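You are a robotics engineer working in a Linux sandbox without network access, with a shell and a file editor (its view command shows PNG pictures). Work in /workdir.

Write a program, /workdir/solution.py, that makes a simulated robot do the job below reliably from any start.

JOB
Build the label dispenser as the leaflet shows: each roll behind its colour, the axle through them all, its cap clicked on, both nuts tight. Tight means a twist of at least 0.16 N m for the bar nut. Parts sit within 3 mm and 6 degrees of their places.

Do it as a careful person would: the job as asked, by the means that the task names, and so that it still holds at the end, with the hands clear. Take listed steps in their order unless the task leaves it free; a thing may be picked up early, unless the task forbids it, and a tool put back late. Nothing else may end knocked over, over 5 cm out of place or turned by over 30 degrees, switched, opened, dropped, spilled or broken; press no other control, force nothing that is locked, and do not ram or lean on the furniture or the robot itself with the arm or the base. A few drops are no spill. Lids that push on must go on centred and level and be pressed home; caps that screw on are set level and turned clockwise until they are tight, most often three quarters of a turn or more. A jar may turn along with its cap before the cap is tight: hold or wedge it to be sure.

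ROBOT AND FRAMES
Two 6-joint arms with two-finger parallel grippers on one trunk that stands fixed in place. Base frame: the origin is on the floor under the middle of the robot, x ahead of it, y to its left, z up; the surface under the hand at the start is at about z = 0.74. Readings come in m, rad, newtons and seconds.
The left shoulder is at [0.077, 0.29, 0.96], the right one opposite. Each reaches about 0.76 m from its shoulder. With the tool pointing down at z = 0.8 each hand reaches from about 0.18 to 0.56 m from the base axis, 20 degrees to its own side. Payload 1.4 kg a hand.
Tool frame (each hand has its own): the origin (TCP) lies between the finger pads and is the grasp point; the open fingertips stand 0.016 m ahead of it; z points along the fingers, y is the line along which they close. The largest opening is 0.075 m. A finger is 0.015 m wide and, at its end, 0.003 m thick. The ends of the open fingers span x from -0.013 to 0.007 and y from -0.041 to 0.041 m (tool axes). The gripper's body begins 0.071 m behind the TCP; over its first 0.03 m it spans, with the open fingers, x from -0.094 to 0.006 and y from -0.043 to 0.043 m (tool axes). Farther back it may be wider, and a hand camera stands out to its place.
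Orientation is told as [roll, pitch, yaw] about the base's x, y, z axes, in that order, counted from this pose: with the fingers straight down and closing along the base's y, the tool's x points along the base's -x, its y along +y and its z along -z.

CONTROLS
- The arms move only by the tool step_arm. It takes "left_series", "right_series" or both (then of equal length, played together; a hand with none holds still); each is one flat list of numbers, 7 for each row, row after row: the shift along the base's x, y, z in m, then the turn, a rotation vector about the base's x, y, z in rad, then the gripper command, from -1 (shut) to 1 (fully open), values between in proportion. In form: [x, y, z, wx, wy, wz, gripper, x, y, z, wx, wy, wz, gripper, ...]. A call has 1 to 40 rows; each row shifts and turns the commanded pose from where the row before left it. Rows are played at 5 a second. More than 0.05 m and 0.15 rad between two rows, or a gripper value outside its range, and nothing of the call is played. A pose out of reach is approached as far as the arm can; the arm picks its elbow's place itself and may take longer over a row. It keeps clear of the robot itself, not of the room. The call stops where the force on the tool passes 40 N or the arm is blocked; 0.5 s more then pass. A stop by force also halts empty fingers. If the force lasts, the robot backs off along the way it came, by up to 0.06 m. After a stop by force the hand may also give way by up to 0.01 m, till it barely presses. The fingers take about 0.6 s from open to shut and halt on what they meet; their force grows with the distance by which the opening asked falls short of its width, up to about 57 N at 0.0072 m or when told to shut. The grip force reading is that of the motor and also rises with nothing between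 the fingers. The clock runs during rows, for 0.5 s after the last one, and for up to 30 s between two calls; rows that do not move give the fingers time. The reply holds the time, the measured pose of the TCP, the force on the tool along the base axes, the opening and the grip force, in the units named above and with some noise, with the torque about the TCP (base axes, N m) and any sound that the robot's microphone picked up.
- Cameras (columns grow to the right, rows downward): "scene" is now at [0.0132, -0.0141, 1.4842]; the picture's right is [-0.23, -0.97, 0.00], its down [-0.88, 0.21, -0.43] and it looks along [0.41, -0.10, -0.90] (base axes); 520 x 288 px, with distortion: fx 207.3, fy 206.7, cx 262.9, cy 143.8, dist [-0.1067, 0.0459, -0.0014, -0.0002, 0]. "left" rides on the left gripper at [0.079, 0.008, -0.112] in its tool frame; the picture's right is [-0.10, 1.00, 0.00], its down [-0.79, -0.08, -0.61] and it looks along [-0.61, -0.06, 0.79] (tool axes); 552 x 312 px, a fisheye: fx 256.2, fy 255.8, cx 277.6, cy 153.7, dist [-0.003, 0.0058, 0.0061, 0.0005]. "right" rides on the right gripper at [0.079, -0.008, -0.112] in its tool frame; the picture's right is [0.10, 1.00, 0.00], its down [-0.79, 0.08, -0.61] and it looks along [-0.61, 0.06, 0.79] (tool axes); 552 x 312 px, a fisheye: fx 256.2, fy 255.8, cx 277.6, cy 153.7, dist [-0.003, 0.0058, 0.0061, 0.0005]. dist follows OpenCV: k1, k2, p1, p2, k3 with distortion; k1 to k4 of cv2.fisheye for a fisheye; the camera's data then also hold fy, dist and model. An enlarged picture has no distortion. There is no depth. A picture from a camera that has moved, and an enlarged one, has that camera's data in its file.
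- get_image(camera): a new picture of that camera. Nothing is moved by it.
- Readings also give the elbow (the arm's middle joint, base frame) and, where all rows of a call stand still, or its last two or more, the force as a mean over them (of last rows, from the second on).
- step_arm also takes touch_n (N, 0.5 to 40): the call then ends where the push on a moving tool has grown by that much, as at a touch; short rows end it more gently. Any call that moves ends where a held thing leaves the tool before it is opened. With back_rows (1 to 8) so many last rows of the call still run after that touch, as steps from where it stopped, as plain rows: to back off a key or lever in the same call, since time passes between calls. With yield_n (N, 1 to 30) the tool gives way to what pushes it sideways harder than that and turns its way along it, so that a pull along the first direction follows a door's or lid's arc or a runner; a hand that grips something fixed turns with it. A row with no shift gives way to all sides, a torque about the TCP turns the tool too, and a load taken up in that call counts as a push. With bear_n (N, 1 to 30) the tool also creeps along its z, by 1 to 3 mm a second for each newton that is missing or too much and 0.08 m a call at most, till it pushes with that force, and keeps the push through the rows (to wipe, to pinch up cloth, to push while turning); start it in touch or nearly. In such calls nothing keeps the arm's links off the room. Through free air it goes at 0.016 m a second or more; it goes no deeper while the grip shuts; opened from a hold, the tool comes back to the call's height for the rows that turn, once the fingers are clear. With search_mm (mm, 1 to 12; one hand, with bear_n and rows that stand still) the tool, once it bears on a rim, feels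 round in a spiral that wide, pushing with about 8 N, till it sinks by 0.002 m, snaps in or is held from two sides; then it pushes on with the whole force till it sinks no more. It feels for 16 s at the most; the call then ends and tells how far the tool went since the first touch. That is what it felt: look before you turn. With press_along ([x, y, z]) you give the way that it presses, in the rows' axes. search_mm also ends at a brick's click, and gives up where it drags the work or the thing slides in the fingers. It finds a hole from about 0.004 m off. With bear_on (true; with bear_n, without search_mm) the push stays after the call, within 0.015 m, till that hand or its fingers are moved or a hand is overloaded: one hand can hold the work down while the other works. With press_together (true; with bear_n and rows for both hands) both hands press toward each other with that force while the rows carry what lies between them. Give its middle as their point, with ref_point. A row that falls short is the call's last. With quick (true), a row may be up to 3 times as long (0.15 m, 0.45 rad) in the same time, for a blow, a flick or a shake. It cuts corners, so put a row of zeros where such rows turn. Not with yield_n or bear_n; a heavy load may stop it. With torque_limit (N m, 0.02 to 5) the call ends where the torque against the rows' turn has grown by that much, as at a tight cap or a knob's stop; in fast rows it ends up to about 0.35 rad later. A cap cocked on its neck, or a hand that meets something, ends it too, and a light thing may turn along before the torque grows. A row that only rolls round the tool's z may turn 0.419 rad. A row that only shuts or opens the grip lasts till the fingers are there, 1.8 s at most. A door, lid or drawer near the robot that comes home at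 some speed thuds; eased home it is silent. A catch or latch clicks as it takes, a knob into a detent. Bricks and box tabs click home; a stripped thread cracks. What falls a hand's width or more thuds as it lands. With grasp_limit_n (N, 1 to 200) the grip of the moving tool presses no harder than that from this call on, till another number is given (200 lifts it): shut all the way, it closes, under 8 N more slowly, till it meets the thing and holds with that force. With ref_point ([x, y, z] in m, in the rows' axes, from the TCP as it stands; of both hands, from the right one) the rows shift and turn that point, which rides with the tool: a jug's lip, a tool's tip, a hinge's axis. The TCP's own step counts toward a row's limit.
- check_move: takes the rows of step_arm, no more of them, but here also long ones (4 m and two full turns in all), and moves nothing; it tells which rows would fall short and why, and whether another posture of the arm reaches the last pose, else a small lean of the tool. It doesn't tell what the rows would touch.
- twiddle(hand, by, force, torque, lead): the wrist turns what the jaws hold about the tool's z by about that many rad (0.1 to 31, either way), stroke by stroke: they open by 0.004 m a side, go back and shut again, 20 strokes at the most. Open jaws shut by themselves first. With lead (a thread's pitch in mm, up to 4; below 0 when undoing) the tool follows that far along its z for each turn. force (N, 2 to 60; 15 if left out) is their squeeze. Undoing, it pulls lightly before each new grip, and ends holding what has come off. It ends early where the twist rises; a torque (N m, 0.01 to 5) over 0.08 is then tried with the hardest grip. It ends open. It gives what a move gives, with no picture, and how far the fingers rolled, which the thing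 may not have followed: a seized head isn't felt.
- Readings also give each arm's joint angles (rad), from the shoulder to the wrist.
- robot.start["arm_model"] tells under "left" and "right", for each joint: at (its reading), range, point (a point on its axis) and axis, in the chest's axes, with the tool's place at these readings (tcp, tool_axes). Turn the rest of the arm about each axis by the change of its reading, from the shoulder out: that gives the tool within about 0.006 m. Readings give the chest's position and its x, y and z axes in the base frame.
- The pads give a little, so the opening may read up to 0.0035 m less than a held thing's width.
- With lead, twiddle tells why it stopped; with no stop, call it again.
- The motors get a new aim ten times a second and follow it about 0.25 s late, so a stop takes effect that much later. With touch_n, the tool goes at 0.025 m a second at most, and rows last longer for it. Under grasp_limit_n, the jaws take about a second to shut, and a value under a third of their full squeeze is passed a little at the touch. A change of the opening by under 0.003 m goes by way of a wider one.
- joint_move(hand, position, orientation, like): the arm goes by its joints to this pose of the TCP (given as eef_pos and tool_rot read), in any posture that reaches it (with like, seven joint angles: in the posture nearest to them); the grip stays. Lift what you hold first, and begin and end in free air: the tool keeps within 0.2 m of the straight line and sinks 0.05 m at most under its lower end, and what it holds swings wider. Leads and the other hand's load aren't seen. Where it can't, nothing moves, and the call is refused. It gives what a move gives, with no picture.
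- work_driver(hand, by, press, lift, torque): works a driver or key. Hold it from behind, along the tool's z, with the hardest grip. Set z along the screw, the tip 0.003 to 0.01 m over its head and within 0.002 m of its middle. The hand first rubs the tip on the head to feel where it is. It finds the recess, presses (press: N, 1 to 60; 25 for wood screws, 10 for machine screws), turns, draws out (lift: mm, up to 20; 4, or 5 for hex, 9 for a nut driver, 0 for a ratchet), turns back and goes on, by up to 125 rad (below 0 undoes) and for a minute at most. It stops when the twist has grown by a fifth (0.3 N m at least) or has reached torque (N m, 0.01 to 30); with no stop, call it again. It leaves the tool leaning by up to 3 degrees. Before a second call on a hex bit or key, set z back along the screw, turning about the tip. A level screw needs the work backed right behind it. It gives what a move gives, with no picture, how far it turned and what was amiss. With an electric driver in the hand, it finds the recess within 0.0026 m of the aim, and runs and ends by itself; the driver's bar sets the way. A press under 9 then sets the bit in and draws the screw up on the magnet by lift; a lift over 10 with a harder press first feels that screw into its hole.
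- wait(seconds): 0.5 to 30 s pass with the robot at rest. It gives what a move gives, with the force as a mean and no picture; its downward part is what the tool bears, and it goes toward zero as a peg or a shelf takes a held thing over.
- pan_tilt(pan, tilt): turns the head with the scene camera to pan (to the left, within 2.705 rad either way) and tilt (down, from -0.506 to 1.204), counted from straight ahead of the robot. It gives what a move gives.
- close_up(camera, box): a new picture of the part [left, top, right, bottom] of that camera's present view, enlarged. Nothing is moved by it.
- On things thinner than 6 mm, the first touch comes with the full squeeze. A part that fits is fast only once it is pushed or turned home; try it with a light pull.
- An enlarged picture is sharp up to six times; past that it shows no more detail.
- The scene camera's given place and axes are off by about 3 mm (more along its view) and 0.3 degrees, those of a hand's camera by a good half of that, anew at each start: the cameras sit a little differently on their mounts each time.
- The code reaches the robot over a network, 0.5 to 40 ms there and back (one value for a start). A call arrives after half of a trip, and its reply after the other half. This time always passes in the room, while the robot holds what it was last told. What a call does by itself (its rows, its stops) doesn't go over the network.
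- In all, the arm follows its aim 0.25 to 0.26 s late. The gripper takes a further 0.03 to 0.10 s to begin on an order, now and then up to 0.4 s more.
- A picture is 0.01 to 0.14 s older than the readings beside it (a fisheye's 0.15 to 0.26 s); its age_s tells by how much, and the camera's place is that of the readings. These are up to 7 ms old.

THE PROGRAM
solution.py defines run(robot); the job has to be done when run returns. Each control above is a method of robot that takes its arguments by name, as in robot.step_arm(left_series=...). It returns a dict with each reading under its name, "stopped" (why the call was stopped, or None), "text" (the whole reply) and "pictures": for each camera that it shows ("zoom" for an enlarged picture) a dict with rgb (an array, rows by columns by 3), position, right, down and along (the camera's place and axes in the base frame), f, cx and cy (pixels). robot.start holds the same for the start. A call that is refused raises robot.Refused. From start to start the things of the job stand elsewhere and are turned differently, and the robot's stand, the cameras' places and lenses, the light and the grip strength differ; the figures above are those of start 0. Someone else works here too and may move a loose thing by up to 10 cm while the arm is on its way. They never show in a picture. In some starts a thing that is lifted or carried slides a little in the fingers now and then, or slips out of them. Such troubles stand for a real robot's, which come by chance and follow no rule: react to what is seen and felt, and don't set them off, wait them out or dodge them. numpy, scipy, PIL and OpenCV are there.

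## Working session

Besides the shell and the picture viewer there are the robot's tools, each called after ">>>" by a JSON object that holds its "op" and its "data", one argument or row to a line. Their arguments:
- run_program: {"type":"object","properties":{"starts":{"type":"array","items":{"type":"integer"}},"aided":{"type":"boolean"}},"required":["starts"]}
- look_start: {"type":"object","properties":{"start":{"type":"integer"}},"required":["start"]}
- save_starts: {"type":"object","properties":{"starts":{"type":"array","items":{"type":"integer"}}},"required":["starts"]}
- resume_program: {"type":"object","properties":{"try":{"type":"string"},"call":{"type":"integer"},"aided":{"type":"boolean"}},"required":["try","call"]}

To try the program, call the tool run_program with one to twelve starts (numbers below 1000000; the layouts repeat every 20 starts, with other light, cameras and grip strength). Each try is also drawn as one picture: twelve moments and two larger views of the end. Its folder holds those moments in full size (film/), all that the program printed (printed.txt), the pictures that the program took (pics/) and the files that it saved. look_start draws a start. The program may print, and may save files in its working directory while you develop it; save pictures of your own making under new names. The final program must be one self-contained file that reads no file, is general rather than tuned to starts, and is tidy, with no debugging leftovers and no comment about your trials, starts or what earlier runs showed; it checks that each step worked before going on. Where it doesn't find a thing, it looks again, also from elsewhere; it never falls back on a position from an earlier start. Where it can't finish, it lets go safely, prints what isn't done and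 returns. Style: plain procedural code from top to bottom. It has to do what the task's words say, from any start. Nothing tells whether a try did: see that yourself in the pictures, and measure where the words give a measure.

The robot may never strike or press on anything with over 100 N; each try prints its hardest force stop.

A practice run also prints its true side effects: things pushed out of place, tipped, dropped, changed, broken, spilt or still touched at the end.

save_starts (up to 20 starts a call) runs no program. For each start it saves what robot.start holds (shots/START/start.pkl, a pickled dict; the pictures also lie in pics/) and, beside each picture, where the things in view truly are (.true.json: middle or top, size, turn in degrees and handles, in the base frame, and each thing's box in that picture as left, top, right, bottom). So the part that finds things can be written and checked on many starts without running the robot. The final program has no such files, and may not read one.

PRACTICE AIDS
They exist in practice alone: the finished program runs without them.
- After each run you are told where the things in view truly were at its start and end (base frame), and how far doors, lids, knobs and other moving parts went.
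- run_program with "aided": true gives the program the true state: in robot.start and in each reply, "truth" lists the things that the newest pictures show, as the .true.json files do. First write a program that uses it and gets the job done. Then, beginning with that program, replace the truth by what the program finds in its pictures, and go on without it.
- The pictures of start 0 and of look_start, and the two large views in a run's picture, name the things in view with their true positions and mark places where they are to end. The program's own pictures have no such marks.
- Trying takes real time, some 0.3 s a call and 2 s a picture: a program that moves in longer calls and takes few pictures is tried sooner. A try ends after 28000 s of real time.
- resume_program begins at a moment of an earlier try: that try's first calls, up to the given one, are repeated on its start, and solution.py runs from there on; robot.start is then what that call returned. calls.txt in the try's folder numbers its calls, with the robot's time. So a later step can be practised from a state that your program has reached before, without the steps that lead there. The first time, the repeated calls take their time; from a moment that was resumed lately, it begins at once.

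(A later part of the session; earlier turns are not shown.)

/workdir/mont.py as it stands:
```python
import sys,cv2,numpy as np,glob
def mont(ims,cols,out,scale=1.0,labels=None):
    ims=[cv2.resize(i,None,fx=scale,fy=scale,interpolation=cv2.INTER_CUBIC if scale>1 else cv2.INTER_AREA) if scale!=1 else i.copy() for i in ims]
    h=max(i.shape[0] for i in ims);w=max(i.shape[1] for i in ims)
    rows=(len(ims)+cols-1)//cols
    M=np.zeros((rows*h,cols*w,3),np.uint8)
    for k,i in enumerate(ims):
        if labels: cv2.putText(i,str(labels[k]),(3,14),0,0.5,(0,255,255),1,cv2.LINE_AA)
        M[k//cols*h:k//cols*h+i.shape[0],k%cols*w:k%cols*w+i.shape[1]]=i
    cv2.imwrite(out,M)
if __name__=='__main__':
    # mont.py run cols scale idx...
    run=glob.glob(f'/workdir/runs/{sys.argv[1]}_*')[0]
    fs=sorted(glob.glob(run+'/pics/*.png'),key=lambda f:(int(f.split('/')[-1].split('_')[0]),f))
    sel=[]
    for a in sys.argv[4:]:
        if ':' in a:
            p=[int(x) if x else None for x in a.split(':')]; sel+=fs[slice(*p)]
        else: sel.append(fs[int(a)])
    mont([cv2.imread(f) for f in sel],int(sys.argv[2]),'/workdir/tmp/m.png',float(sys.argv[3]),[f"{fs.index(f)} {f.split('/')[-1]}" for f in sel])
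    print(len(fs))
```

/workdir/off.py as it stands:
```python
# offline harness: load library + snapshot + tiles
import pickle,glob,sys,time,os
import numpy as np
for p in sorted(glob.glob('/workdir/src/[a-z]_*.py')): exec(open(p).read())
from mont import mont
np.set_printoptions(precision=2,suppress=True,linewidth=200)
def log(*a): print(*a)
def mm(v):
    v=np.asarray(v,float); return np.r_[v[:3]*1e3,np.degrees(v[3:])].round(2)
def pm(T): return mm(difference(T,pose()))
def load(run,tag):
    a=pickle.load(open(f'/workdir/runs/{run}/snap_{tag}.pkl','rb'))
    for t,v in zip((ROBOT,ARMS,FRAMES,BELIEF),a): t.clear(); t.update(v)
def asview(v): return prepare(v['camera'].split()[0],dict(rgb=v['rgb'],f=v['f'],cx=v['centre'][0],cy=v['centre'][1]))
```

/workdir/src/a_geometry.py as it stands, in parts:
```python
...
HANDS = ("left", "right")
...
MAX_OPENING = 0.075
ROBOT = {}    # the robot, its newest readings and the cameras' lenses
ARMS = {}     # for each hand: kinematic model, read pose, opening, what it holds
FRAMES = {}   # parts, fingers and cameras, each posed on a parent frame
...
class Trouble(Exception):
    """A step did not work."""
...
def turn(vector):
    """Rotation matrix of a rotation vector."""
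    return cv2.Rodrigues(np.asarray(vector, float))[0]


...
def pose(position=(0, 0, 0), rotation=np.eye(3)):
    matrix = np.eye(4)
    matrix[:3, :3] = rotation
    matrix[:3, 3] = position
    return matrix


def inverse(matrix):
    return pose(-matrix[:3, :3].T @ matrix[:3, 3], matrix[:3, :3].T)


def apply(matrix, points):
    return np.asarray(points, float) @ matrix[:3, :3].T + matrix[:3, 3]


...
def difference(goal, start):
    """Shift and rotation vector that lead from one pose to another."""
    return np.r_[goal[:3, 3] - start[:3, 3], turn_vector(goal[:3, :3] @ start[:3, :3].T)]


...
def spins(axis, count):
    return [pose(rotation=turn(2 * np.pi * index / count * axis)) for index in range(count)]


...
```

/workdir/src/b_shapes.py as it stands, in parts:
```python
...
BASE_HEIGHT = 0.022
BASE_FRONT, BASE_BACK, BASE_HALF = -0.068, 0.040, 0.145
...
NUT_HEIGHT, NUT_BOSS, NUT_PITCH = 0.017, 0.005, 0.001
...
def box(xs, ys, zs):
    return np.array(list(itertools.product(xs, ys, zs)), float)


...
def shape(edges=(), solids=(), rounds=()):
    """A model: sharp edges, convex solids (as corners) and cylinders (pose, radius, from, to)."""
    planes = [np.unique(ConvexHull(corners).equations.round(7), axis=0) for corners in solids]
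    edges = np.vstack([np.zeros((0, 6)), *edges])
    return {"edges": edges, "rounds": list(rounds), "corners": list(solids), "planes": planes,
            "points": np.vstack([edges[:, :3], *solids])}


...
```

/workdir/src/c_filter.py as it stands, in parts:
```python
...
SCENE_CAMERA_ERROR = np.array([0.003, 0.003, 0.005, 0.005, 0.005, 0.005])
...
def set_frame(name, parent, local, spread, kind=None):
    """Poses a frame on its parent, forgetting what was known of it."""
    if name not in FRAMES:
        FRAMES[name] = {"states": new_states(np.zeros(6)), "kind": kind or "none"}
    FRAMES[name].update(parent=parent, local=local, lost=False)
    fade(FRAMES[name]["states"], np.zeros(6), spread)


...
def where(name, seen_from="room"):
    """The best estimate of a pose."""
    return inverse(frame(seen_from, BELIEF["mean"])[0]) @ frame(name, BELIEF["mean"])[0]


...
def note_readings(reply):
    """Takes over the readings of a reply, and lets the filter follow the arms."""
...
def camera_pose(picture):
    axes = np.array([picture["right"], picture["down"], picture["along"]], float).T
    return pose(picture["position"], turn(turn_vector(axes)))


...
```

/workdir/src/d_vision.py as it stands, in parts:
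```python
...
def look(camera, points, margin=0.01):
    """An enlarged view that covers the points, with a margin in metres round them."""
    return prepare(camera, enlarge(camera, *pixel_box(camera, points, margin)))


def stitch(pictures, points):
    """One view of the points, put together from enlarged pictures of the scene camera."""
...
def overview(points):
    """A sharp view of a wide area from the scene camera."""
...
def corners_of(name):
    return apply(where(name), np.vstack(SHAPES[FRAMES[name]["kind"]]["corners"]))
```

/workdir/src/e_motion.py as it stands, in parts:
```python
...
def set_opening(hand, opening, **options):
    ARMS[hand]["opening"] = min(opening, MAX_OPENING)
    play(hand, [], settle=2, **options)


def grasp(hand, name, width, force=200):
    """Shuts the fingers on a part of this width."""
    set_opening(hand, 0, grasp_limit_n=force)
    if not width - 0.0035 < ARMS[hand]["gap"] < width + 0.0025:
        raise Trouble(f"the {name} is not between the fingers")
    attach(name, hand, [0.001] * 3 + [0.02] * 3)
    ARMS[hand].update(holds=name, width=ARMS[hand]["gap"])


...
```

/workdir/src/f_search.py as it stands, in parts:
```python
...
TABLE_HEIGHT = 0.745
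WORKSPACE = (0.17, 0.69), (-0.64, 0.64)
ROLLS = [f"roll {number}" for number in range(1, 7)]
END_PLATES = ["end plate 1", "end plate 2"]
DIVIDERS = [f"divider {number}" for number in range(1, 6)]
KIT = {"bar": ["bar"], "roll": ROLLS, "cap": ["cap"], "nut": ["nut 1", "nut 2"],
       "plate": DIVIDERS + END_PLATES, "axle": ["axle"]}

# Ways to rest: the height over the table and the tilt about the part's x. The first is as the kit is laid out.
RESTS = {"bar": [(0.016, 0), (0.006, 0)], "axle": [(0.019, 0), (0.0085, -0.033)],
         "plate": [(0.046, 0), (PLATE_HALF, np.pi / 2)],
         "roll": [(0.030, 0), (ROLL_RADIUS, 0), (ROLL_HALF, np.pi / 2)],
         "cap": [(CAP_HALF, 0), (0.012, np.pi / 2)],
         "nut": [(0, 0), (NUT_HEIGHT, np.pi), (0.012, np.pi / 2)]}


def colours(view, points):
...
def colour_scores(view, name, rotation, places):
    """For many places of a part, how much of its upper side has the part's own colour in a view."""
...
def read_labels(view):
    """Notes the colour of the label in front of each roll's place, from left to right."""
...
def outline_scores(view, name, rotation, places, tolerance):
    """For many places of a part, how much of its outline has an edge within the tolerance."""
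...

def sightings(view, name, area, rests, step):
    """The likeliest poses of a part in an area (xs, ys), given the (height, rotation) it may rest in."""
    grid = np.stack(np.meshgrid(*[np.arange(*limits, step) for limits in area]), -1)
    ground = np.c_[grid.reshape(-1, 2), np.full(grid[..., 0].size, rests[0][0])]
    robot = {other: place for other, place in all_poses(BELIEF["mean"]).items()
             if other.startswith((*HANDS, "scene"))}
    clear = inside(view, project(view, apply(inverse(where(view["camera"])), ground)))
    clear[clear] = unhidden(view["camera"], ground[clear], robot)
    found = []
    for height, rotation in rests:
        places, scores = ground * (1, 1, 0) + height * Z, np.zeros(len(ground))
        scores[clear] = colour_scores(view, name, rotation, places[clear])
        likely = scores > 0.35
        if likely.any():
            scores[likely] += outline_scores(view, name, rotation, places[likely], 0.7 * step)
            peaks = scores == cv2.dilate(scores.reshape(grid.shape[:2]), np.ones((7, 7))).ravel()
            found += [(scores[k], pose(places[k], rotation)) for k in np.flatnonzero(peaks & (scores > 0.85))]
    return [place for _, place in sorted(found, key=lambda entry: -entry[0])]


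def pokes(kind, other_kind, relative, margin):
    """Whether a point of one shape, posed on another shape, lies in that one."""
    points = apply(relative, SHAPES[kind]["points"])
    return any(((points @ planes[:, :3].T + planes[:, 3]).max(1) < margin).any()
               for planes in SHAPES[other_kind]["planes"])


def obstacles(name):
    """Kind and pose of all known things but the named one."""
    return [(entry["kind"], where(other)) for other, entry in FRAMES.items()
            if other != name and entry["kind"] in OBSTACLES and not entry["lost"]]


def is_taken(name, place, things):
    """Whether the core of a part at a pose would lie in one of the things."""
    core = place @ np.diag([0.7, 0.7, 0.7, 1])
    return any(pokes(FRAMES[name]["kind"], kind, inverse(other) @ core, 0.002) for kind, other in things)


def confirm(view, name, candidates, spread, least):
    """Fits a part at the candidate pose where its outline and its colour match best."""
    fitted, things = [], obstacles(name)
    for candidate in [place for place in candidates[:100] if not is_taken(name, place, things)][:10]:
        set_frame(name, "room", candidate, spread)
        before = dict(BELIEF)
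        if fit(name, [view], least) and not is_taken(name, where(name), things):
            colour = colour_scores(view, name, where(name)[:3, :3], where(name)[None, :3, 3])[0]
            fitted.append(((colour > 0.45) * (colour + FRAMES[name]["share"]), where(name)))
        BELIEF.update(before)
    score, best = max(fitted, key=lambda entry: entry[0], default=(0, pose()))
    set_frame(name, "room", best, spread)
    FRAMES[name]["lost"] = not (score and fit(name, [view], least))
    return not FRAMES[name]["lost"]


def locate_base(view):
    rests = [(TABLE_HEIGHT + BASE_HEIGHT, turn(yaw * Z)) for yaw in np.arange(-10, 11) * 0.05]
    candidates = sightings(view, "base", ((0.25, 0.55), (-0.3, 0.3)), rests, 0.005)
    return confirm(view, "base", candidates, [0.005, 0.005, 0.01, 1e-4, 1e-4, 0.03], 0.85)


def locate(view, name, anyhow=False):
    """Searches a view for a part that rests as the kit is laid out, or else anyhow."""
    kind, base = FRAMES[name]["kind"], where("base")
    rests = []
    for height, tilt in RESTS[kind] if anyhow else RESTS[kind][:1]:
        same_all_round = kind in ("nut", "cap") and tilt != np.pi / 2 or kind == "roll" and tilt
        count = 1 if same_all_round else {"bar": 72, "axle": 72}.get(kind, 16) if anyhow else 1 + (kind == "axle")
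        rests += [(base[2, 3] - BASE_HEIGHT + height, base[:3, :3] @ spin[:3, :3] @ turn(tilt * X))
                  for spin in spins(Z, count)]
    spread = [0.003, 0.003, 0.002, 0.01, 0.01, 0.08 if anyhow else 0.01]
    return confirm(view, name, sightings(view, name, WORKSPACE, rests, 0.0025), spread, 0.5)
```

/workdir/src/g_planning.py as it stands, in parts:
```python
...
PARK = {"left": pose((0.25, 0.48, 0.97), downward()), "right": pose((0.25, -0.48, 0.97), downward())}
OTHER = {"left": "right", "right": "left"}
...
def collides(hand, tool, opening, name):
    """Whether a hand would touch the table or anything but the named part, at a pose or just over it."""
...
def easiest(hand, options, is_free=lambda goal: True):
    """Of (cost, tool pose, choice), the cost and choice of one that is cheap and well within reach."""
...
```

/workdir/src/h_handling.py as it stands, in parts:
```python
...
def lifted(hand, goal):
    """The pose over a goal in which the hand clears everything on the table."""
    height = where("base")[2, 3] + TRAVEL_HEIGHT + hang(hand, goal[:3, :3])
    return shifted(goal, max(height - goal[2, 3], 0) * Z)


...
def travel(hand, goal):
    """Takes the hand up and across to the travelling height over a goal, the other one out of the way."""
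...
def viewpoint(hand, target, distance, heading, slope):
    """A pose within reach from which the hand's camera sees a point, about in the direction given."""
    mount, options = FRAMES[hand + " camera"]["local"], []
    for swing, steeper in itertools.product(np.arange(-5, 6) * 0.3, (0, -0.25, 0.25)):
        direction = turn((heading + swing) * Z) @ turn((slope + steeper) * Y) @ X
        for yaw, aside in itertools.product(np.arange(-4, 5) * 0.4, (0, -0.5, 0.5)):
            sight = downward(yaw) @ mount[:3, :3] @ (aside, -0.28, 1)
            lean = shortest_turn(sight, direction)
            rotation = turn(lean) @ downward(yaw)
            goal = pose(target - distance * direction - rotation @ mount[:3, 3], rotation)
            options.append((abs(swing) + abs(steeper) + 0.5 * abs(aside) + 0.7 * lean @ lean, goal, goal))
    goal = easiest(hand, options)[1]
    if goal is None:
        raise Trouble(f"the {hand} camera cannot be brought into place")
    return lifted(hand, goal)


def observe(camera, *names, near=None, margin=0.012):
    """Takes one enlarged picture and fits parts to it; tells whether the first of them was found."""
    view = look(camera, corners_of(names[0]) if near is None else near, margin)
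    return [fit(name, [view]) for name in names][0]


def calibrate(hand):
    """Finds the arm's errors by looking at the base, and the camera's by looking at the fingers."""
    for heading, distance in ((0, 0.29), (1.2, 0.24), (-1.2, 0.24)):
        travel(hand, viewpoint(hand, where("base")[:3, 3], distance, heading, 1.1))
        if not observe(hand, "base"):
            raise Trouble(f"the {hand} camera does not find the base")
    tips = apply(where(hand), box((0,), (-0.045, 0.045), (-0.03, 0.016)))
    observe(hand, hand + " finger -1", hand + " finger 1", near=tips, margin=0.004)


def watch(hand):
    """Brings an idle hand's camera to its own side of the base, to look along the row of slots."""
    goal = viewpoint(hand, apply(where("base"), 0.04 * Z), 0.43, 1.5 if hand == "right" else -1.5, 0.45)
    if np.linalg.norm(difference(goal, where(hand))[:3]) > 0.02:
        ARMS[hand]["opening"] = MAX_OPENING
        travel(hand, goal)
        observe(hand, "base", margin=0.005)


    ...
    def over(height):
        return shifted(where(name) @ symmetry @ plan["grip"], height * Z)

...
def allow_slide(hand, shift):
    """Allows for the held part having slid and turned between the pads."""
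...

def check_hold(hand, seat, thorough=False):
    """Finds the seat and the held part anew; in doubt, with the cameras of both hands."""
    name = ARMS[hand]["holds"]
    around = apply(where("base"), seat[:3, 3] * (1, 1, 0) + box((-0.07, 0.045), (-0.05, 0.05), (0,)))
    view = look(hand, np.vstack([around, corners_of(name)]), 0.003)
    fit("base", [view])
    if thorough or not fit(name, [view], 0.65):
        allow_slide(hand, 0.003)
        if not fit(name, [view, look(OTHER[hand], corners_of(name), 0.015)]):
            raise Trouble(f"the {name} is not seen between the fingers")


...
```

View /workdir/tmp/m.png

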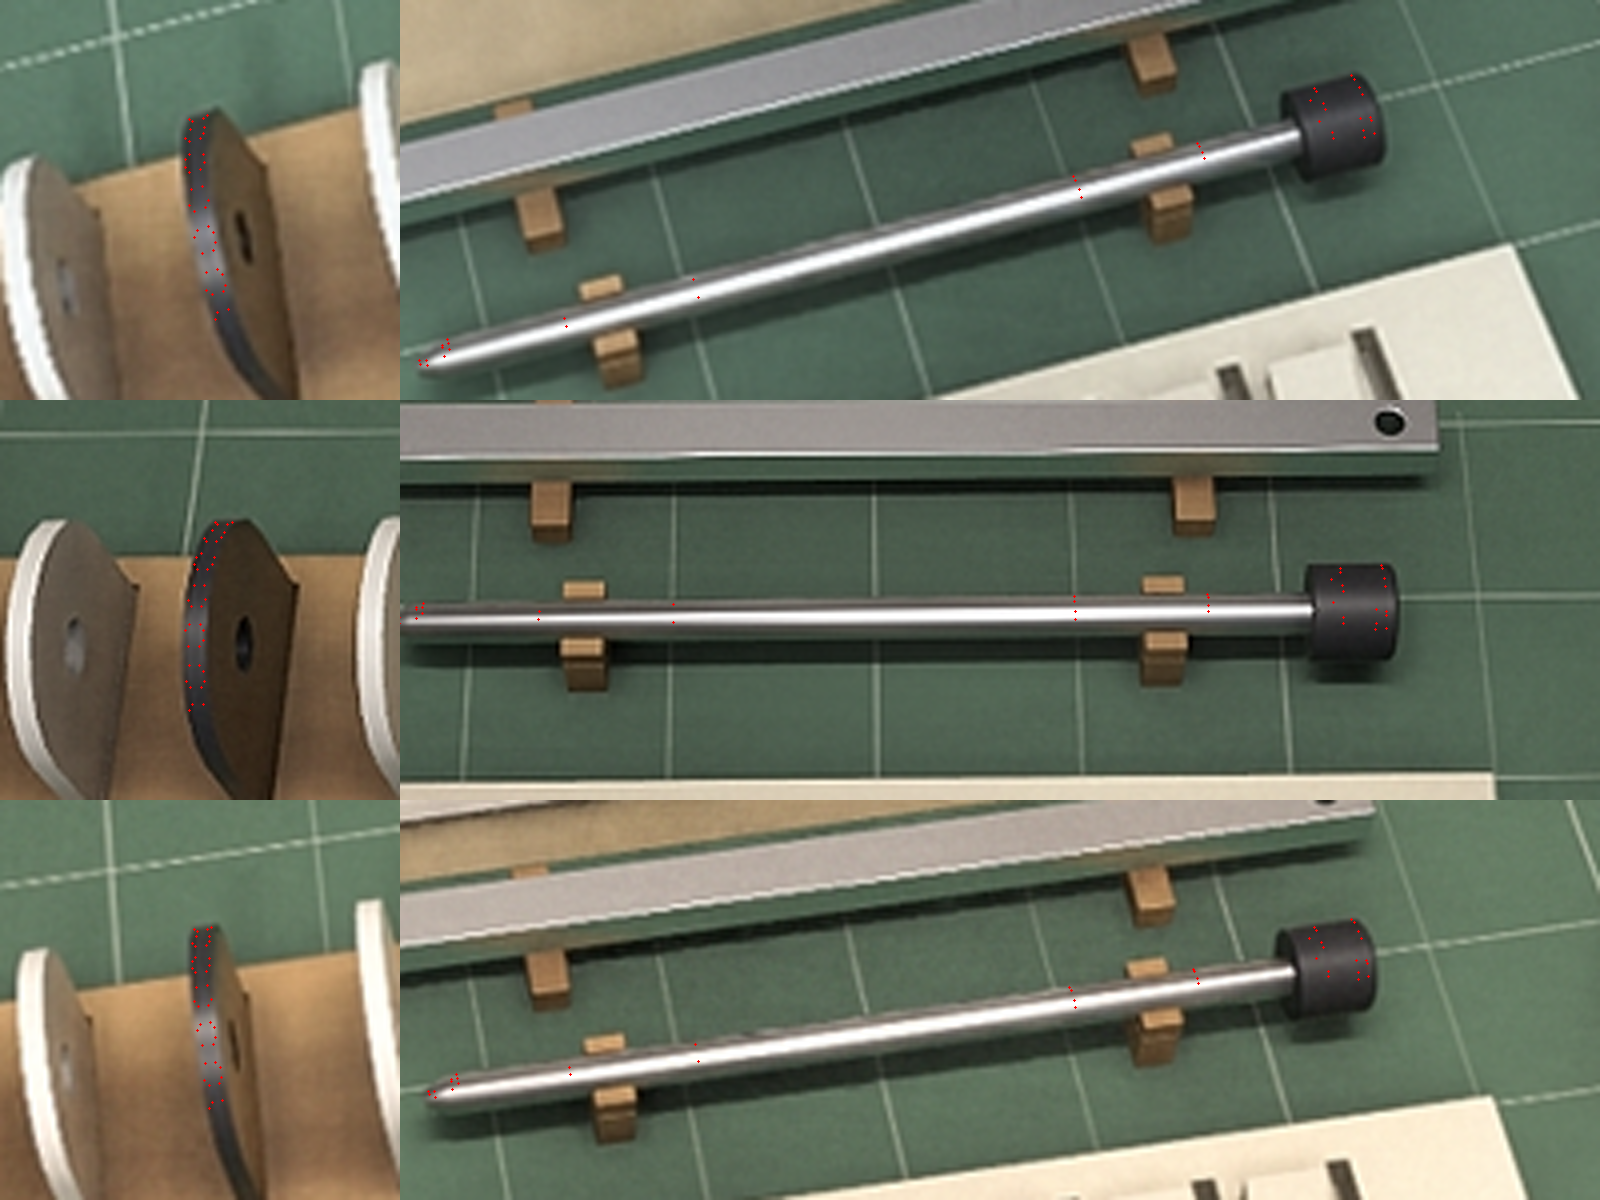

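```bash
cd /workdir && cat > t13.py <<'EOF'
exec(open('off.py').read())
for s in (1,):
    load(f'010_start{s}','parked'); k=pickle.load(open(f'runs/010_start{s}/keep.pkl','rb'))
    for e in FRAMES.values(): e['lost']=False
    T={n:(FRAMES[n]['kind'],where(n),FRAMES[n].get('dark')) for n in FRAMES if FRAMES[n]['kind'] in('base','bar','axle','plate','roll','cap')}
    for n in T: del FRAMES[n]
    set_frame("base", "room", pose(), np.zeros(6), "base")
    v=stitch([dict(rgb=t['rgb'],f=t['f'],cx=t['centre'][0],cy=t['centre'][1]) for t in k['tiles']],box(*WORKSPACE,(0.74,0.82)))
    locate_base(v)
    set_frame('leaflet','base',pose(),np.zeros(6),'leaflet')
    for kind,names in KIT.items():
        for n in names: set_frame(n,'room',pose(),np.zeros(6),kind); FRAMES[n]['lost']=True
    read_labels(v)
    off=where('base')@inverse(T['base'][1])
    for names in KIT.values():
        for n in names:
            if n=='end plate 2':
                print('true',pm(inverse(T['base'][1])@T['plate 2'][1]))
                _f=fit
                def fit(name,views,least):
                    p=where(name,'base'); r=_f(name,views,least); print(pm(p)[:3],r,round(FRAMES[name]['share'],2),pm(where(name,'base'))[:3]); return r
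            locate(v,n)
EOF
python t13.py
```

```text
true [-25. 221.  24.   0.   0.   0.]
[112.07 718.74  24.  ] False 0.33 [112.07 718.74  24.  ]
[-35.4  724.35  24.  ] False 0.33 [-35.4  724.35  24.  ]
[-31.91 361.83  24.  ] True 0.76 [-26.09 367.73  26.72]
[-70.38 729.5   24.  ] False 0.19 [-70.38 729.5   24.  ]
[  59.55 -493.55   24.  ] False 0.07 [  59.55 -493.55   24.  ]
[ 139.44 -518.89   24.  ] False 0.23 [ 139.44 -518.89   24.  ]
[337.43 200.3   24.  ] False 0.23 [337.43 200.3   24.  ]
[356.51 -19.78  24.  ] False 0.23 [356.51 -19.78  24.  ]
[ -18.14 -538.23   24.  ] False 0.22 [ -18.14 -538.23   24.  ]
[ 39.48 696.54  24.  ] False 0.16 [ 39.48 696.54  24.  ]
[84.08 -3.65 -3.  ] True 0.79 [85.38 -2.65 -3.71]
[189.61 728.42  -3.  ] False 0.79 [189.61 728.42  -3.  ]
[137.   701.14  -3.  ] False 0.79 [137.   701.14  -3.  ]
[189.54 710.92  -3.  ] False 0.79 [189.54 710.92  -3.  ]
[132.1  726.16  -3.  ] False 0.79 [132.1  726.16  -3.  ]
[189.5  700.92  -3.  ] False 0.79 [189.5  700.92  -3.  ]
[348.97 -29.75  -3.  ] False 0.79 [348.97 -29.75  -3.  ]
[132.06 716.16  -3.  ] False 0.79 [132.06 716.16  -3.  ]
[167.   701.01  -3.  ] False 0.79 [167.   701.01  -3.  ]
[-161.85 -227.63   -3.  ] False 0.36 [-161.85 -227.63   -3.  ]
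[85.23 -2.71 -3.49] True 0.84 [85.82 -2.85 -4.35]
```

```bash
cd /workdir && python - <<'EOF'
def sub(path, old, new, count=1):
    s=open(path).read()
    assert s.count(old)>=1, (path, old)
    open(path,'w').write(s.replace(old,new,count))
sub('src/f_search.py','''        scores[clear] = colour_scores(view, name, rotation, places[clear])
        likely = scores > 0.35
        if likely.any():
            scores[likely] += outline_scores(view, name, rotation, places[likely], 0.7 * step)
            peaks = scores == cv2.dilate(scores.reshape(grid.shape[:2]), np.ones((7, 7))).ravel()
            found += [(scores[k], pose(places[k], rotation)) for k in np.flatnonzero(peaks & (scores > 0.85))]
''','''        scores[clear] = 0.25 * colour_scores(view, name, rotation, places[clear])
        likely = scores > 0.08
        if likely.any():
            scores[likely] += outline_scores(view, name, rotation, places[likely], 0.7 * step)
            peaks = scores == cv2.dilate(scores.reshape(grid.shape[:2]), np.ones((7, 7))).ravel()
            found += [(scores[k], pose(places[k], rotation)) for k in np.flatnonzero(peaks & (scores > 0.5))]
''')
EOF
cat > t14.py <<'EOF'
exec(open('off.py').read())
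import inspect
src=open('src/f_search.py').read()
exec(src[src.index('def sightings'):src.index('def pokes')].replace('return [place for','LAST[:]=sorted(found, key=lambda entry: -entry[0]); return [place for'))
LAST=[]
for s in (3,6,8,15,1,13):
    load(f'010_start{s}','parked'); k=pickle.load(open(f'runs/010_start{s}/keep.pkl','rb'))
    for e in FRAMES.values(): e['lost']=False
    T={n:(FRAMES[n]['kind'],where(n),FRAMES[n].get('dark')) for n in FRAMES if FRAMES[n]['kind'] in('base','bar','axle','plate','roll','cap')}
    for n in T: del FRAMES[n]
    set_frame("base", "room", pose(), np.zeros(6), "base")
    v=stitch([dict(rgb=t['rgb'],f=t['f'],cx=t['centre'][0],cy=t['centre'][1]) for t in k['tiles']],box(*WORKSPACE,(0.74,0.82)))
    locate_base(v); out=[f'base {LAST[0][0]:.2f}']
    set_frame('leaflet','base',pose(),np.zeros(6),'leaflet')
    for kind,names in KIT.items():
        for n in names: set_frame(n,'room',pose(),np.zeros(6),kind); FRAMES[n]['lost']=True
    read_labels(v)
    for kind,names in KIT.items():
        for n in names:
            things=obstacles(n)
            ok=locate(v,n)
            L=[(sc,p) for sc,p in LAST[:100] if not is_taken(n,p,things)]
            r=[i for i,(sc,p) in enumerate(L) if np.linalg.norm((p-where(n))[:3,3])<0.008]
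            d=min([np.linalg.norm(where(n,'base')[:3,3]-(inverse(T['base'][1])@T[m][1])[:3,3]) for m in T if T[m][0]==kind] or [0])
            out.append(f"{n[0]+n[-1]}{'' if ok and d<0.006 else ' FAIL'} r{r[0] if r else '-'} {L[r[0]][0] if r else 0:.2f}/{L[min(9,len(L)-1)][0] if L else 0:.2f}")
    print(s,' | '.join(out))
EOF
python t14.py
```

```text
3 base 1.11 | br r0 1.03/0.63 | r1 r0 0.96/0.96 | r2 r0 1.03/0.53 | r3 r0 1.12/0.56 | r4 r0 1.04/1.04 | r5 r0 1.01/0.57 | r6 r0 1.01/0.50 | cp r0 1.08/1.08 | n1 r0 1.03/0.98 | n2 r0 0.96/0.96 | d1 r2 0.89/0.51 | d2 r2 0.83/0.52 | d3 r0 0.95/0.53 | d4 r0 0.87/0.52 | d5 r0 0.92/0.55 | e1 r1 0.79/0.50 | e2 r0 0.83/0.52 | ae r0 0.73/0.50
6 base 1.05 | br r0 1.14/0.74 | r1 r0 0.95/0.57 | r2 r0 1.06/0.58 | r3 r0 0.98/0.52 | r4 r0 0.91/0.91 | r5 r0 1.04/1.04 | r6 r0 0.99/0.51 | cp r0 1.00/1.00 | n1 r1 1.05/0.62 | n2 r0 1.13/0.61 | d1 r0 1.00/0.51 | d2 r0 0.95/0.52 | d3 r0 0.97/0.50 | d4 r1 0.85/0.85 | d5 r0 0.88/0.51 | e1 r1 0.89/0.51 | e2 r0 0.85/0.50 | ae r0 0.77/0.60
8 base 1.10 | br r0 1.13/0.82 | r1 r0 0.92/0.59 | r2 r0 1.05/0.64 | r3 r0 0.99/0.99 | r4 r0 0.94/0.94 | r5 r0 0.91/0.51 | r6 r0 0.93/0.93 | cp r0 1.05/1.05 | n1 r0 1.00/0.69 | n2 r0 0.99/0.70 | d1 r4 0.83/0.55 | d2 r3 0.84/0.50 | d3 r0 0.98/0.51 | d4 r1 0.91/0.64 | d5 r0 0.96/0.50 | e1 r1 0.84/0.54 | e2 r0 0.88/0.53 | ae r0 0.91/0.59
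15 base 1.17 | br r0 1.04/0.74 | r1 r0 0.96/0.51 | r2 r0 1.05/0.50 | r3 r0 1.10/1.10 | r4 r0 1.01/0.52 | r5 r0 0.97/0.97 | r6 r0 0.91/0.91 | cp r0 0.99/0.99 | n1 r1 1.04/0.50 | n2 r0 1.06/0.55 | d1 r1 0.93/0.53 | d2 r1 0.96/0.59 | d3 r1 0.88/0.51 | d4 r1 0.88/0.59 | d5 r0 0.93/0.51 | e1 r1 0.86/0.51 | e2 r0 0.89/0.50 | ae r0 0.78/0.51
1 base 1.15 | br r0 1.05/0.63 | r1 r0 0.99/0.52 | r2 r0 0.99/0.99 | r3 r0 1.10/1.10 | r4 r0 1.01/1.01 | r5 r0 1.02/0.52 | r6 r0 0.92/0.92 | cp r0 1.06/1.06 | n1 r0 0.86/0.78 | n2 r0 0.75/0.51 | d1 r1 0.95/0.60 | d2 r2 0.88/0.59 | d3 r2 0.85/0.57 | d4 r1 0.91/0.56 | d5 r0 0.96/0.54 | e1 r0 0.89/0.51 | e2 r0 0.81/0.53 | ae r0 0.79/0.62
13 base 1.17 | br r0 1.16/0.71 | r1 r0 0.92/0.92 | r2 r0 1.05/0.51 | r3 r0 1.01/1.01 | r4 r0 0.88/0.88 | r5 r0 1.02/1.02 | r6 r0 0.99/0.99 | cp r0 1.06/1.06 | n1 r1 0.89/0.89 | n2 r0 1.08/0.70 | d1 r0 0.95/0.52 | d2 r2 0.92/0.53 | d3 r2 0.85/0.53 | d4 r0 0.96/0.53 | d5 r0 0.92/0.53 | e1 r1 0.81/0.51 | e2 r0 0.89/0.50 | ae r0 0.74/0.53
```

```bash
cd /workdir && python - <<'EOF'
def sub(path, old, new, count=1):
    s=open(path).read()
    assert s.count(old)>=1, (path, old)
    open(path,'w').write(s.replace(old,new,count))

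# --- search: areas and supports
s=open('src/f_search.py').read()
s=s[:s.index('def locate(view')]+'''def locate(view, name, anyhow=False):
    """Searches a view for a part that rests as the kit is laid out, or else anyhow on the table or base."""
    kind, base = FRAMES[name]["kind"], where("base")
    supports = [(base[2, 3] - BASE_HEIGHT, WORKSPACE)]
    if anyhow:
        corners = corners_of("base")[:, :2]
        supports.append((base[2, 3], np.c_[corners.min(0), corners.max(0)]))
    candidates = []
    for level, area in supports:
        rests = []
        for height, tilt in RESTS[kind] if anyhow else RESTS[kind][:1]:
            same_all_round = kind in ("nut", "cap") and tilt != np.pi / 2 or kind == "roll" and tilt
            count = 1 if same_all_round else HEADINGS.get(kind, 16) if anyhow else 1 + (kind == "axle")
            rests += [(level + height, base[:3, :3] @ spin[:3, :3] @ turn(tilt * X)) for spin in spins(Z, count)]
        candidates += sightings(view, name, area, rests, 0.0025)
    return confirm(view, name, candidates, [0.003, 0.003, 0.002, 0.01, 0.01, 0.08 if anyhow else 0.01], 0.5)
'''
open('src/f_search.py','w').write(s)
sub('src/f_search.py','''         "nut": [(0, 0), (NUT_HEIGHT, np.pi), (0.012, np.pi / 2)]}
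''','''         "nut": [(0, 0), (NUT_HEIGHT, np.pi), (0.012, np.pi / 2)]}
HEADINGS = {"bar": 72, "axle": 72, "plate": 24}
''')
sub('src/f_search.py','''    return [place for _, place in sorted(found, key=lambda entry: -entry[0])]
''','''    return found
''')
sub('src/f_search.py','''    """The likeliest poses of a part in an area (xs, ys), given the (height, rotation) it may rest in."""''',
'''    """Scores and likely poses of a part in an area (xs, ys), given the (height, rotation) it may rest in."""''')
sub('src/f_search.py','''    """Fits a part at the candidate pose where its outline and its colour match best."""
    fitted, things = [], obstacles(name)
    for candidate in [place for place in candidates[:100] if not is_taken(name, place, things)][:10]:
''','''    """Of the best (score, pose) candidates, fits a part at the one where outline and colour match best."""
    fitted, things = [], obstacles(name)
    ranked = [place for _, place in sorted(candidates, key=lambda entry: -entry[0])[:200]]
    for candidate in itertools.islice((place for place in ranked if not is_taken(name, place, things)), 10):
''')
sub('src/f_search.py','''KIT = {"bar": ["bar"], "roll": ROLLS, "cap": ["cap"], "nut": ["nut 1", "nut 2"],
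       "plate": DIVIDERS + END_PLATES, "axle": ["axle"]}
''','''NUTS = ["nut 1", "nut 2"]
KIT = {"bar": ["bar"], "roll": ROLLS, "cap": ["cap"], "nut": NUTS, "plate": DIVIDERS + END_PLATES, "axle": ["axle"]}
PARTS = [name for names in KIT.values() for name in names]
''')

# --- motion: open again after a failed grasp
sub('src/e_motion.py','''    set_opening(hand, 0, grasp_limit_n=force)
    if not width - 0.0035 < ARMS[hand]["gap"] < width + 0.0025:
        raise''','''    opening = ARMS[hand]["opening"]
    set_opening(hand, 0, grasp_limit_n=force)
    if not width - 0.0035 < ARMS[hand]["gap"] < width + 0.0025:
        set_opening(hand, opening)
        FRAMES[name]["lost"] = True
        raise''')

# --- handling
sub('src/h_handling.py','''    goal = easiest(hand, options)[1]
''','''    goal = easiest(hand, options, lambda goal: not collides(hand, lifted(hand, goal), MAX_OPENING, None))[1]
''')
s=open('src/h_handling.py').read()
a=s.index('def calibrate(hand)'); b=s.index('def watch(hand)')
s=s[:a]+'''def park():
    """Takes the empty hands out of the way."""
    for hand in HANDS:
        if not ARMS[hand]["holds"] and np.linalg.norm(difference(PARK[hand], where(hand))[:3]) > 0.05:
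            travel(hand, PARK[hand])


def calibrate(hand):
    """Finds the arm's errors by looking at the base, and the camera's by looking at the fingers."""
    found = 0
    for heading, distance in ((0, 0.29), (1.2, 0.24), (-1.2, 0.24), (0.5, 0.33), (-0.5, 0.33), (0, 0.24)):
        if found < 3:
            travel(hand, viewpoint(hand, where("base")[:3, 3], distance, heading, 1.1))
            found += fit("base", [look(hand, corners_of("base"), 0.012 if found else 0.04)], 0.85)
    if found < 2:
        raise Trouble(f"the {hand} camera does not find the base")
    tips = apply(where(hand), box((0,), (-0.045, 0.045), (-0.03, 0.016)))
    observe(hand, hand + " finger -1", hand + " finger 1", near=tips, margin=0.004)


def turn_head(point):
    """Aims the scene camera at a point."""
    x, y, z = point - where("scene camera")[:3, 3]
    tilt = min(np.arctan2(-z, np.hypot(x, y)), 1.2)
    note_readings(ROBOT["robot"].pan_tilt(pan=float(np.arctan2(y, x)), tilt=float(tilt)))
    picture = ROBOT["robot"].get_image(camera="scene")["pictures"]["scene"]
    set_frame("scene camera", "room", camera_pose(picture), SCENE_CAMERA_ERROR)


def survey():
    """Finds the base, reads its labels, finds the parts and calibrates both arms."""
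    set_frame("base", "room", pose(TABLE_HEIGHT * Z), np.zeros(6), "base")
    for kind, names in KIT.items():
        for name in names:
            set_frame(name, "room", pose(), np.zeros(6), kind)
            FRAMES[name]["lost"] = True
    park()
    for aim in (None, (0.4, 0, TABLE_HEIGHT), (0.45, 0.2, TABLE_HEIGHT), (0.45, -0.2, TABLE_HEIGHT)):
        if aim:
            turn_head(aim)
        view = overview(box(*WORKSPACE, (TABLE_HEIGHT, TABLE_HEIGHT + 0.075)))
        if locate_base(view):
            break
    else:
        set_frame("base", "room", pose(TABLE_HEIGHT * Z), np.zeros(6))
        raise Trouble("the base is not to be seen")
    set_frame("leaflet", "base", pose(), np.zeros(6), "leaflet")
    legible = read_labels(view)
    for name in PARTS:
        if legible or name not in ROLLS:
            locate(view, name)
    for hand in HANDS:
        calibrate(hand)
        if not legible:
            travel(hand, viewpoint(hand, apply(where("base"), BASE_FRONT * X), 0.22, 0, 0.9))
            legible = read_labels(look(hand, corners_of("base")))
    if not legible:
        raise Trouble("the labels on the base cannot be read")


def search_views(last):
    """Views of the table: from the head, then from the hands' cameras, first at where a part was last."""
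    park()
    yield overview(box(*WORKSPACE, (TABLE_HEIGHT, TABLE_HEIGHT + 0.075)))
    base = where("base")[:3, 3]
    spots = [last * (1, 1, 0) + base[2] * Z] + [base + (0.05, y, 0) for y in (0.35, 0, -0.35)]
    for spot, heading in itertools.product(spots, (0.8, -0.8)):
        hand = "left" if spot[1] + 0.01 * heading > base[1] else "right"
        if not ARMS[hand]["holds"] and np.linalg.norm(spot - base) < 0.7:
            travel(hand, viewpoint(hand, spot, 0.3, heading, 1.2))
            yield look(hand, spot, 0.13)


def find(name, seats):
    """Searches for a lost part: where it was and at the seats it might have dropped into, then all over."""
    likely = [(1, where(name))] + [(0, where("base") @ seat) for seat in seats]
    for view in search_views(where(name)[:3, 3]):
        if (confirm(view, name, likely, [0.003, 0.003, 0.003, 0.04, 0.04, 0.04], 0.7)
                or locate(view, name, anyhow=True)):
            return
    raise Trouble(f"the {name} is nowhere to be seen")


'''+s[b:]
open('src/h_handling.py','w').write(s)
sub('src/h_handling.py','''    if thorough or not fit(name, [view], 0.65):
        allow_slide(hand, 0.003)
        if not fit(name, [view, look(OTHER[hand], corners_of(name), 0.015)]):
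            raise Trouble(f"the {name} is not seen between the fingers")
''','''    if thorough or not fit(name, [view], 0.65):
        fit_held(hand, [view, look(OTHER[hand], corners_of(name), 0.015)], 0.003)
''')
sub('src/h_handling.py','''def check_hold(hand''','''def fit_held(hand, views, slide):
    """Finds the held part in the views, allowing for more and more of a slide."""
    name = ARMS[hand]["holds"]
    for shift, least in ((slide, 0.65), (0.004, 0.65), (0.008, 0.5)):
        allow_slide(hand, shift)
        if fit(name, views, least):
            return
    raise Trouble(f"the {name} is not seen between the fingers")


def check_hold(hand''')
EOF
grep -h "fit.* \(axle\|cap\|nut\|bar\)" runs/01[89]_start3/log.txt runs/02[01]_start3/log.txt | grep "', '" | awk '{print $2,$3$4,$5,$6,$7}' | column -c 200; grep -h "fit.* \(plate\|roll\)" runs/01[89]_start3/log.txt | grep "', '" | awk '{print $2,$3,$4$5,$6,$7,$8}' | column -c 200
```

```text
bash: column: command not found
bash: column: command not found
```

```bash
cd /workdir && cat > fs.py <<'EOF'
import sys,re,collections,numpy as np
S=collections.defaultdict(list)
for f in sys.argv[1:]:
    for l in open(f):
        m=re.match(r"\s+fit\d+ (.*?) (\[.*?\]) (ok|FAIL) ?([\d.]*) ?(\d*)",l)
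        if m:
            k=[w for w in m[1].split() if w in('base','bar','axle','plate','roll','cap','nut','finger','divider')][0].replace('divider','plate')
            S[k,m[2].replace("'",'').replace(' ','')].append((float(m[4] or 0),m[3]=='ok'))
for k,v in sorted(S.items()):
    a=np.array(v); print(k,len(v),'fail',int((a[:,1]==0).sum()),'low',np.sort(a[:,0])[:6].round(2),'med',np.median(a[:,0]).round(2))
EOF
python fs.py runs/01[89]_start3/log.txt runs/02[01]_start3/log.txt
```

```text
('axle', '[r,l]') 3 fail 0 low [0.83 0.86 0.89] med 0.86
('axle', '[r,s]') 8 fail 0 low [0.54 0.69 0.74 0.77 0.79 0.79] med 0.78
('axle', '[r]') 13 fail 0 low [0.74 0.8  0.8  0.82 0.83 0.84] med 0.84
('axle', '[s,l]') 3 fail 0 low [0.91 0.94 0.97] med 0.94
('bar', '[r,l]') 9 fail 0 low [0.76 0.86 0.88 0.89 0.92 0.92] med 0.92
('bar', '[r]') 4 fail 0 low [0.84 0.93 0.98 0.99] med 0.95
('base', '[l]') 150 fail 2 low [0.27 0.41 0.7  0.72 0.74 0.77] med 0.98
('base', '[r]') 114 fail 4 low [0.   0.   0.   0.   0.57 0.9 ] med 0.98
('base', '[s]') 3 fail 3 low [0. 0. 0.] med 0.0
('cap', '[l,s]') 6 fail 0 low [0.88 0.89 0.89 0.89 0.92 0.94] med 0.89
('cap', '[l]') 3 fail 0 low [1. 1. 1.] med 1.0
('nut', '[l,r]') 16 fail 0 low [0.66 0.7  0.7  0.7  0.74 0.75] med 0.76
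('nut', '[l]') 36 fail 0 low [0.61 0.65 0.66 0.67 0.69 0.69] med 0.83
('nut', '[r,l]') 7 fail 0 low [0.68 0.7  0.72 0.76 0.78 0.8 ] med 0.76
('nut', '[r]') 30 fail 0 low [0.62 0.63 0.64 0.64 0.84 0.84] med 0.9
('plate', '[l,r]') 82 fail 0 low [0.71 0.72 0.73 0.74 0.76 0.77] med 0.87
('plate', '[l]') 33 fail 0 low [0.74 0.74 0.77 0.78 0.8  0.8 ] med 0.83
('plate', '[r]') 7 fail 3 low [0.   0.   0.   0.93 0.94 0.94] med 0.93
('roll', '[r,l]') 20 fail 0 low [0.55 0.67 0.81 0.82 0.82 0.83] med 0.85
('roll', '[r]') 55 fail 1 low [0.57 0.76 0.78 0.8  0.82 0.83] med 0.88
```

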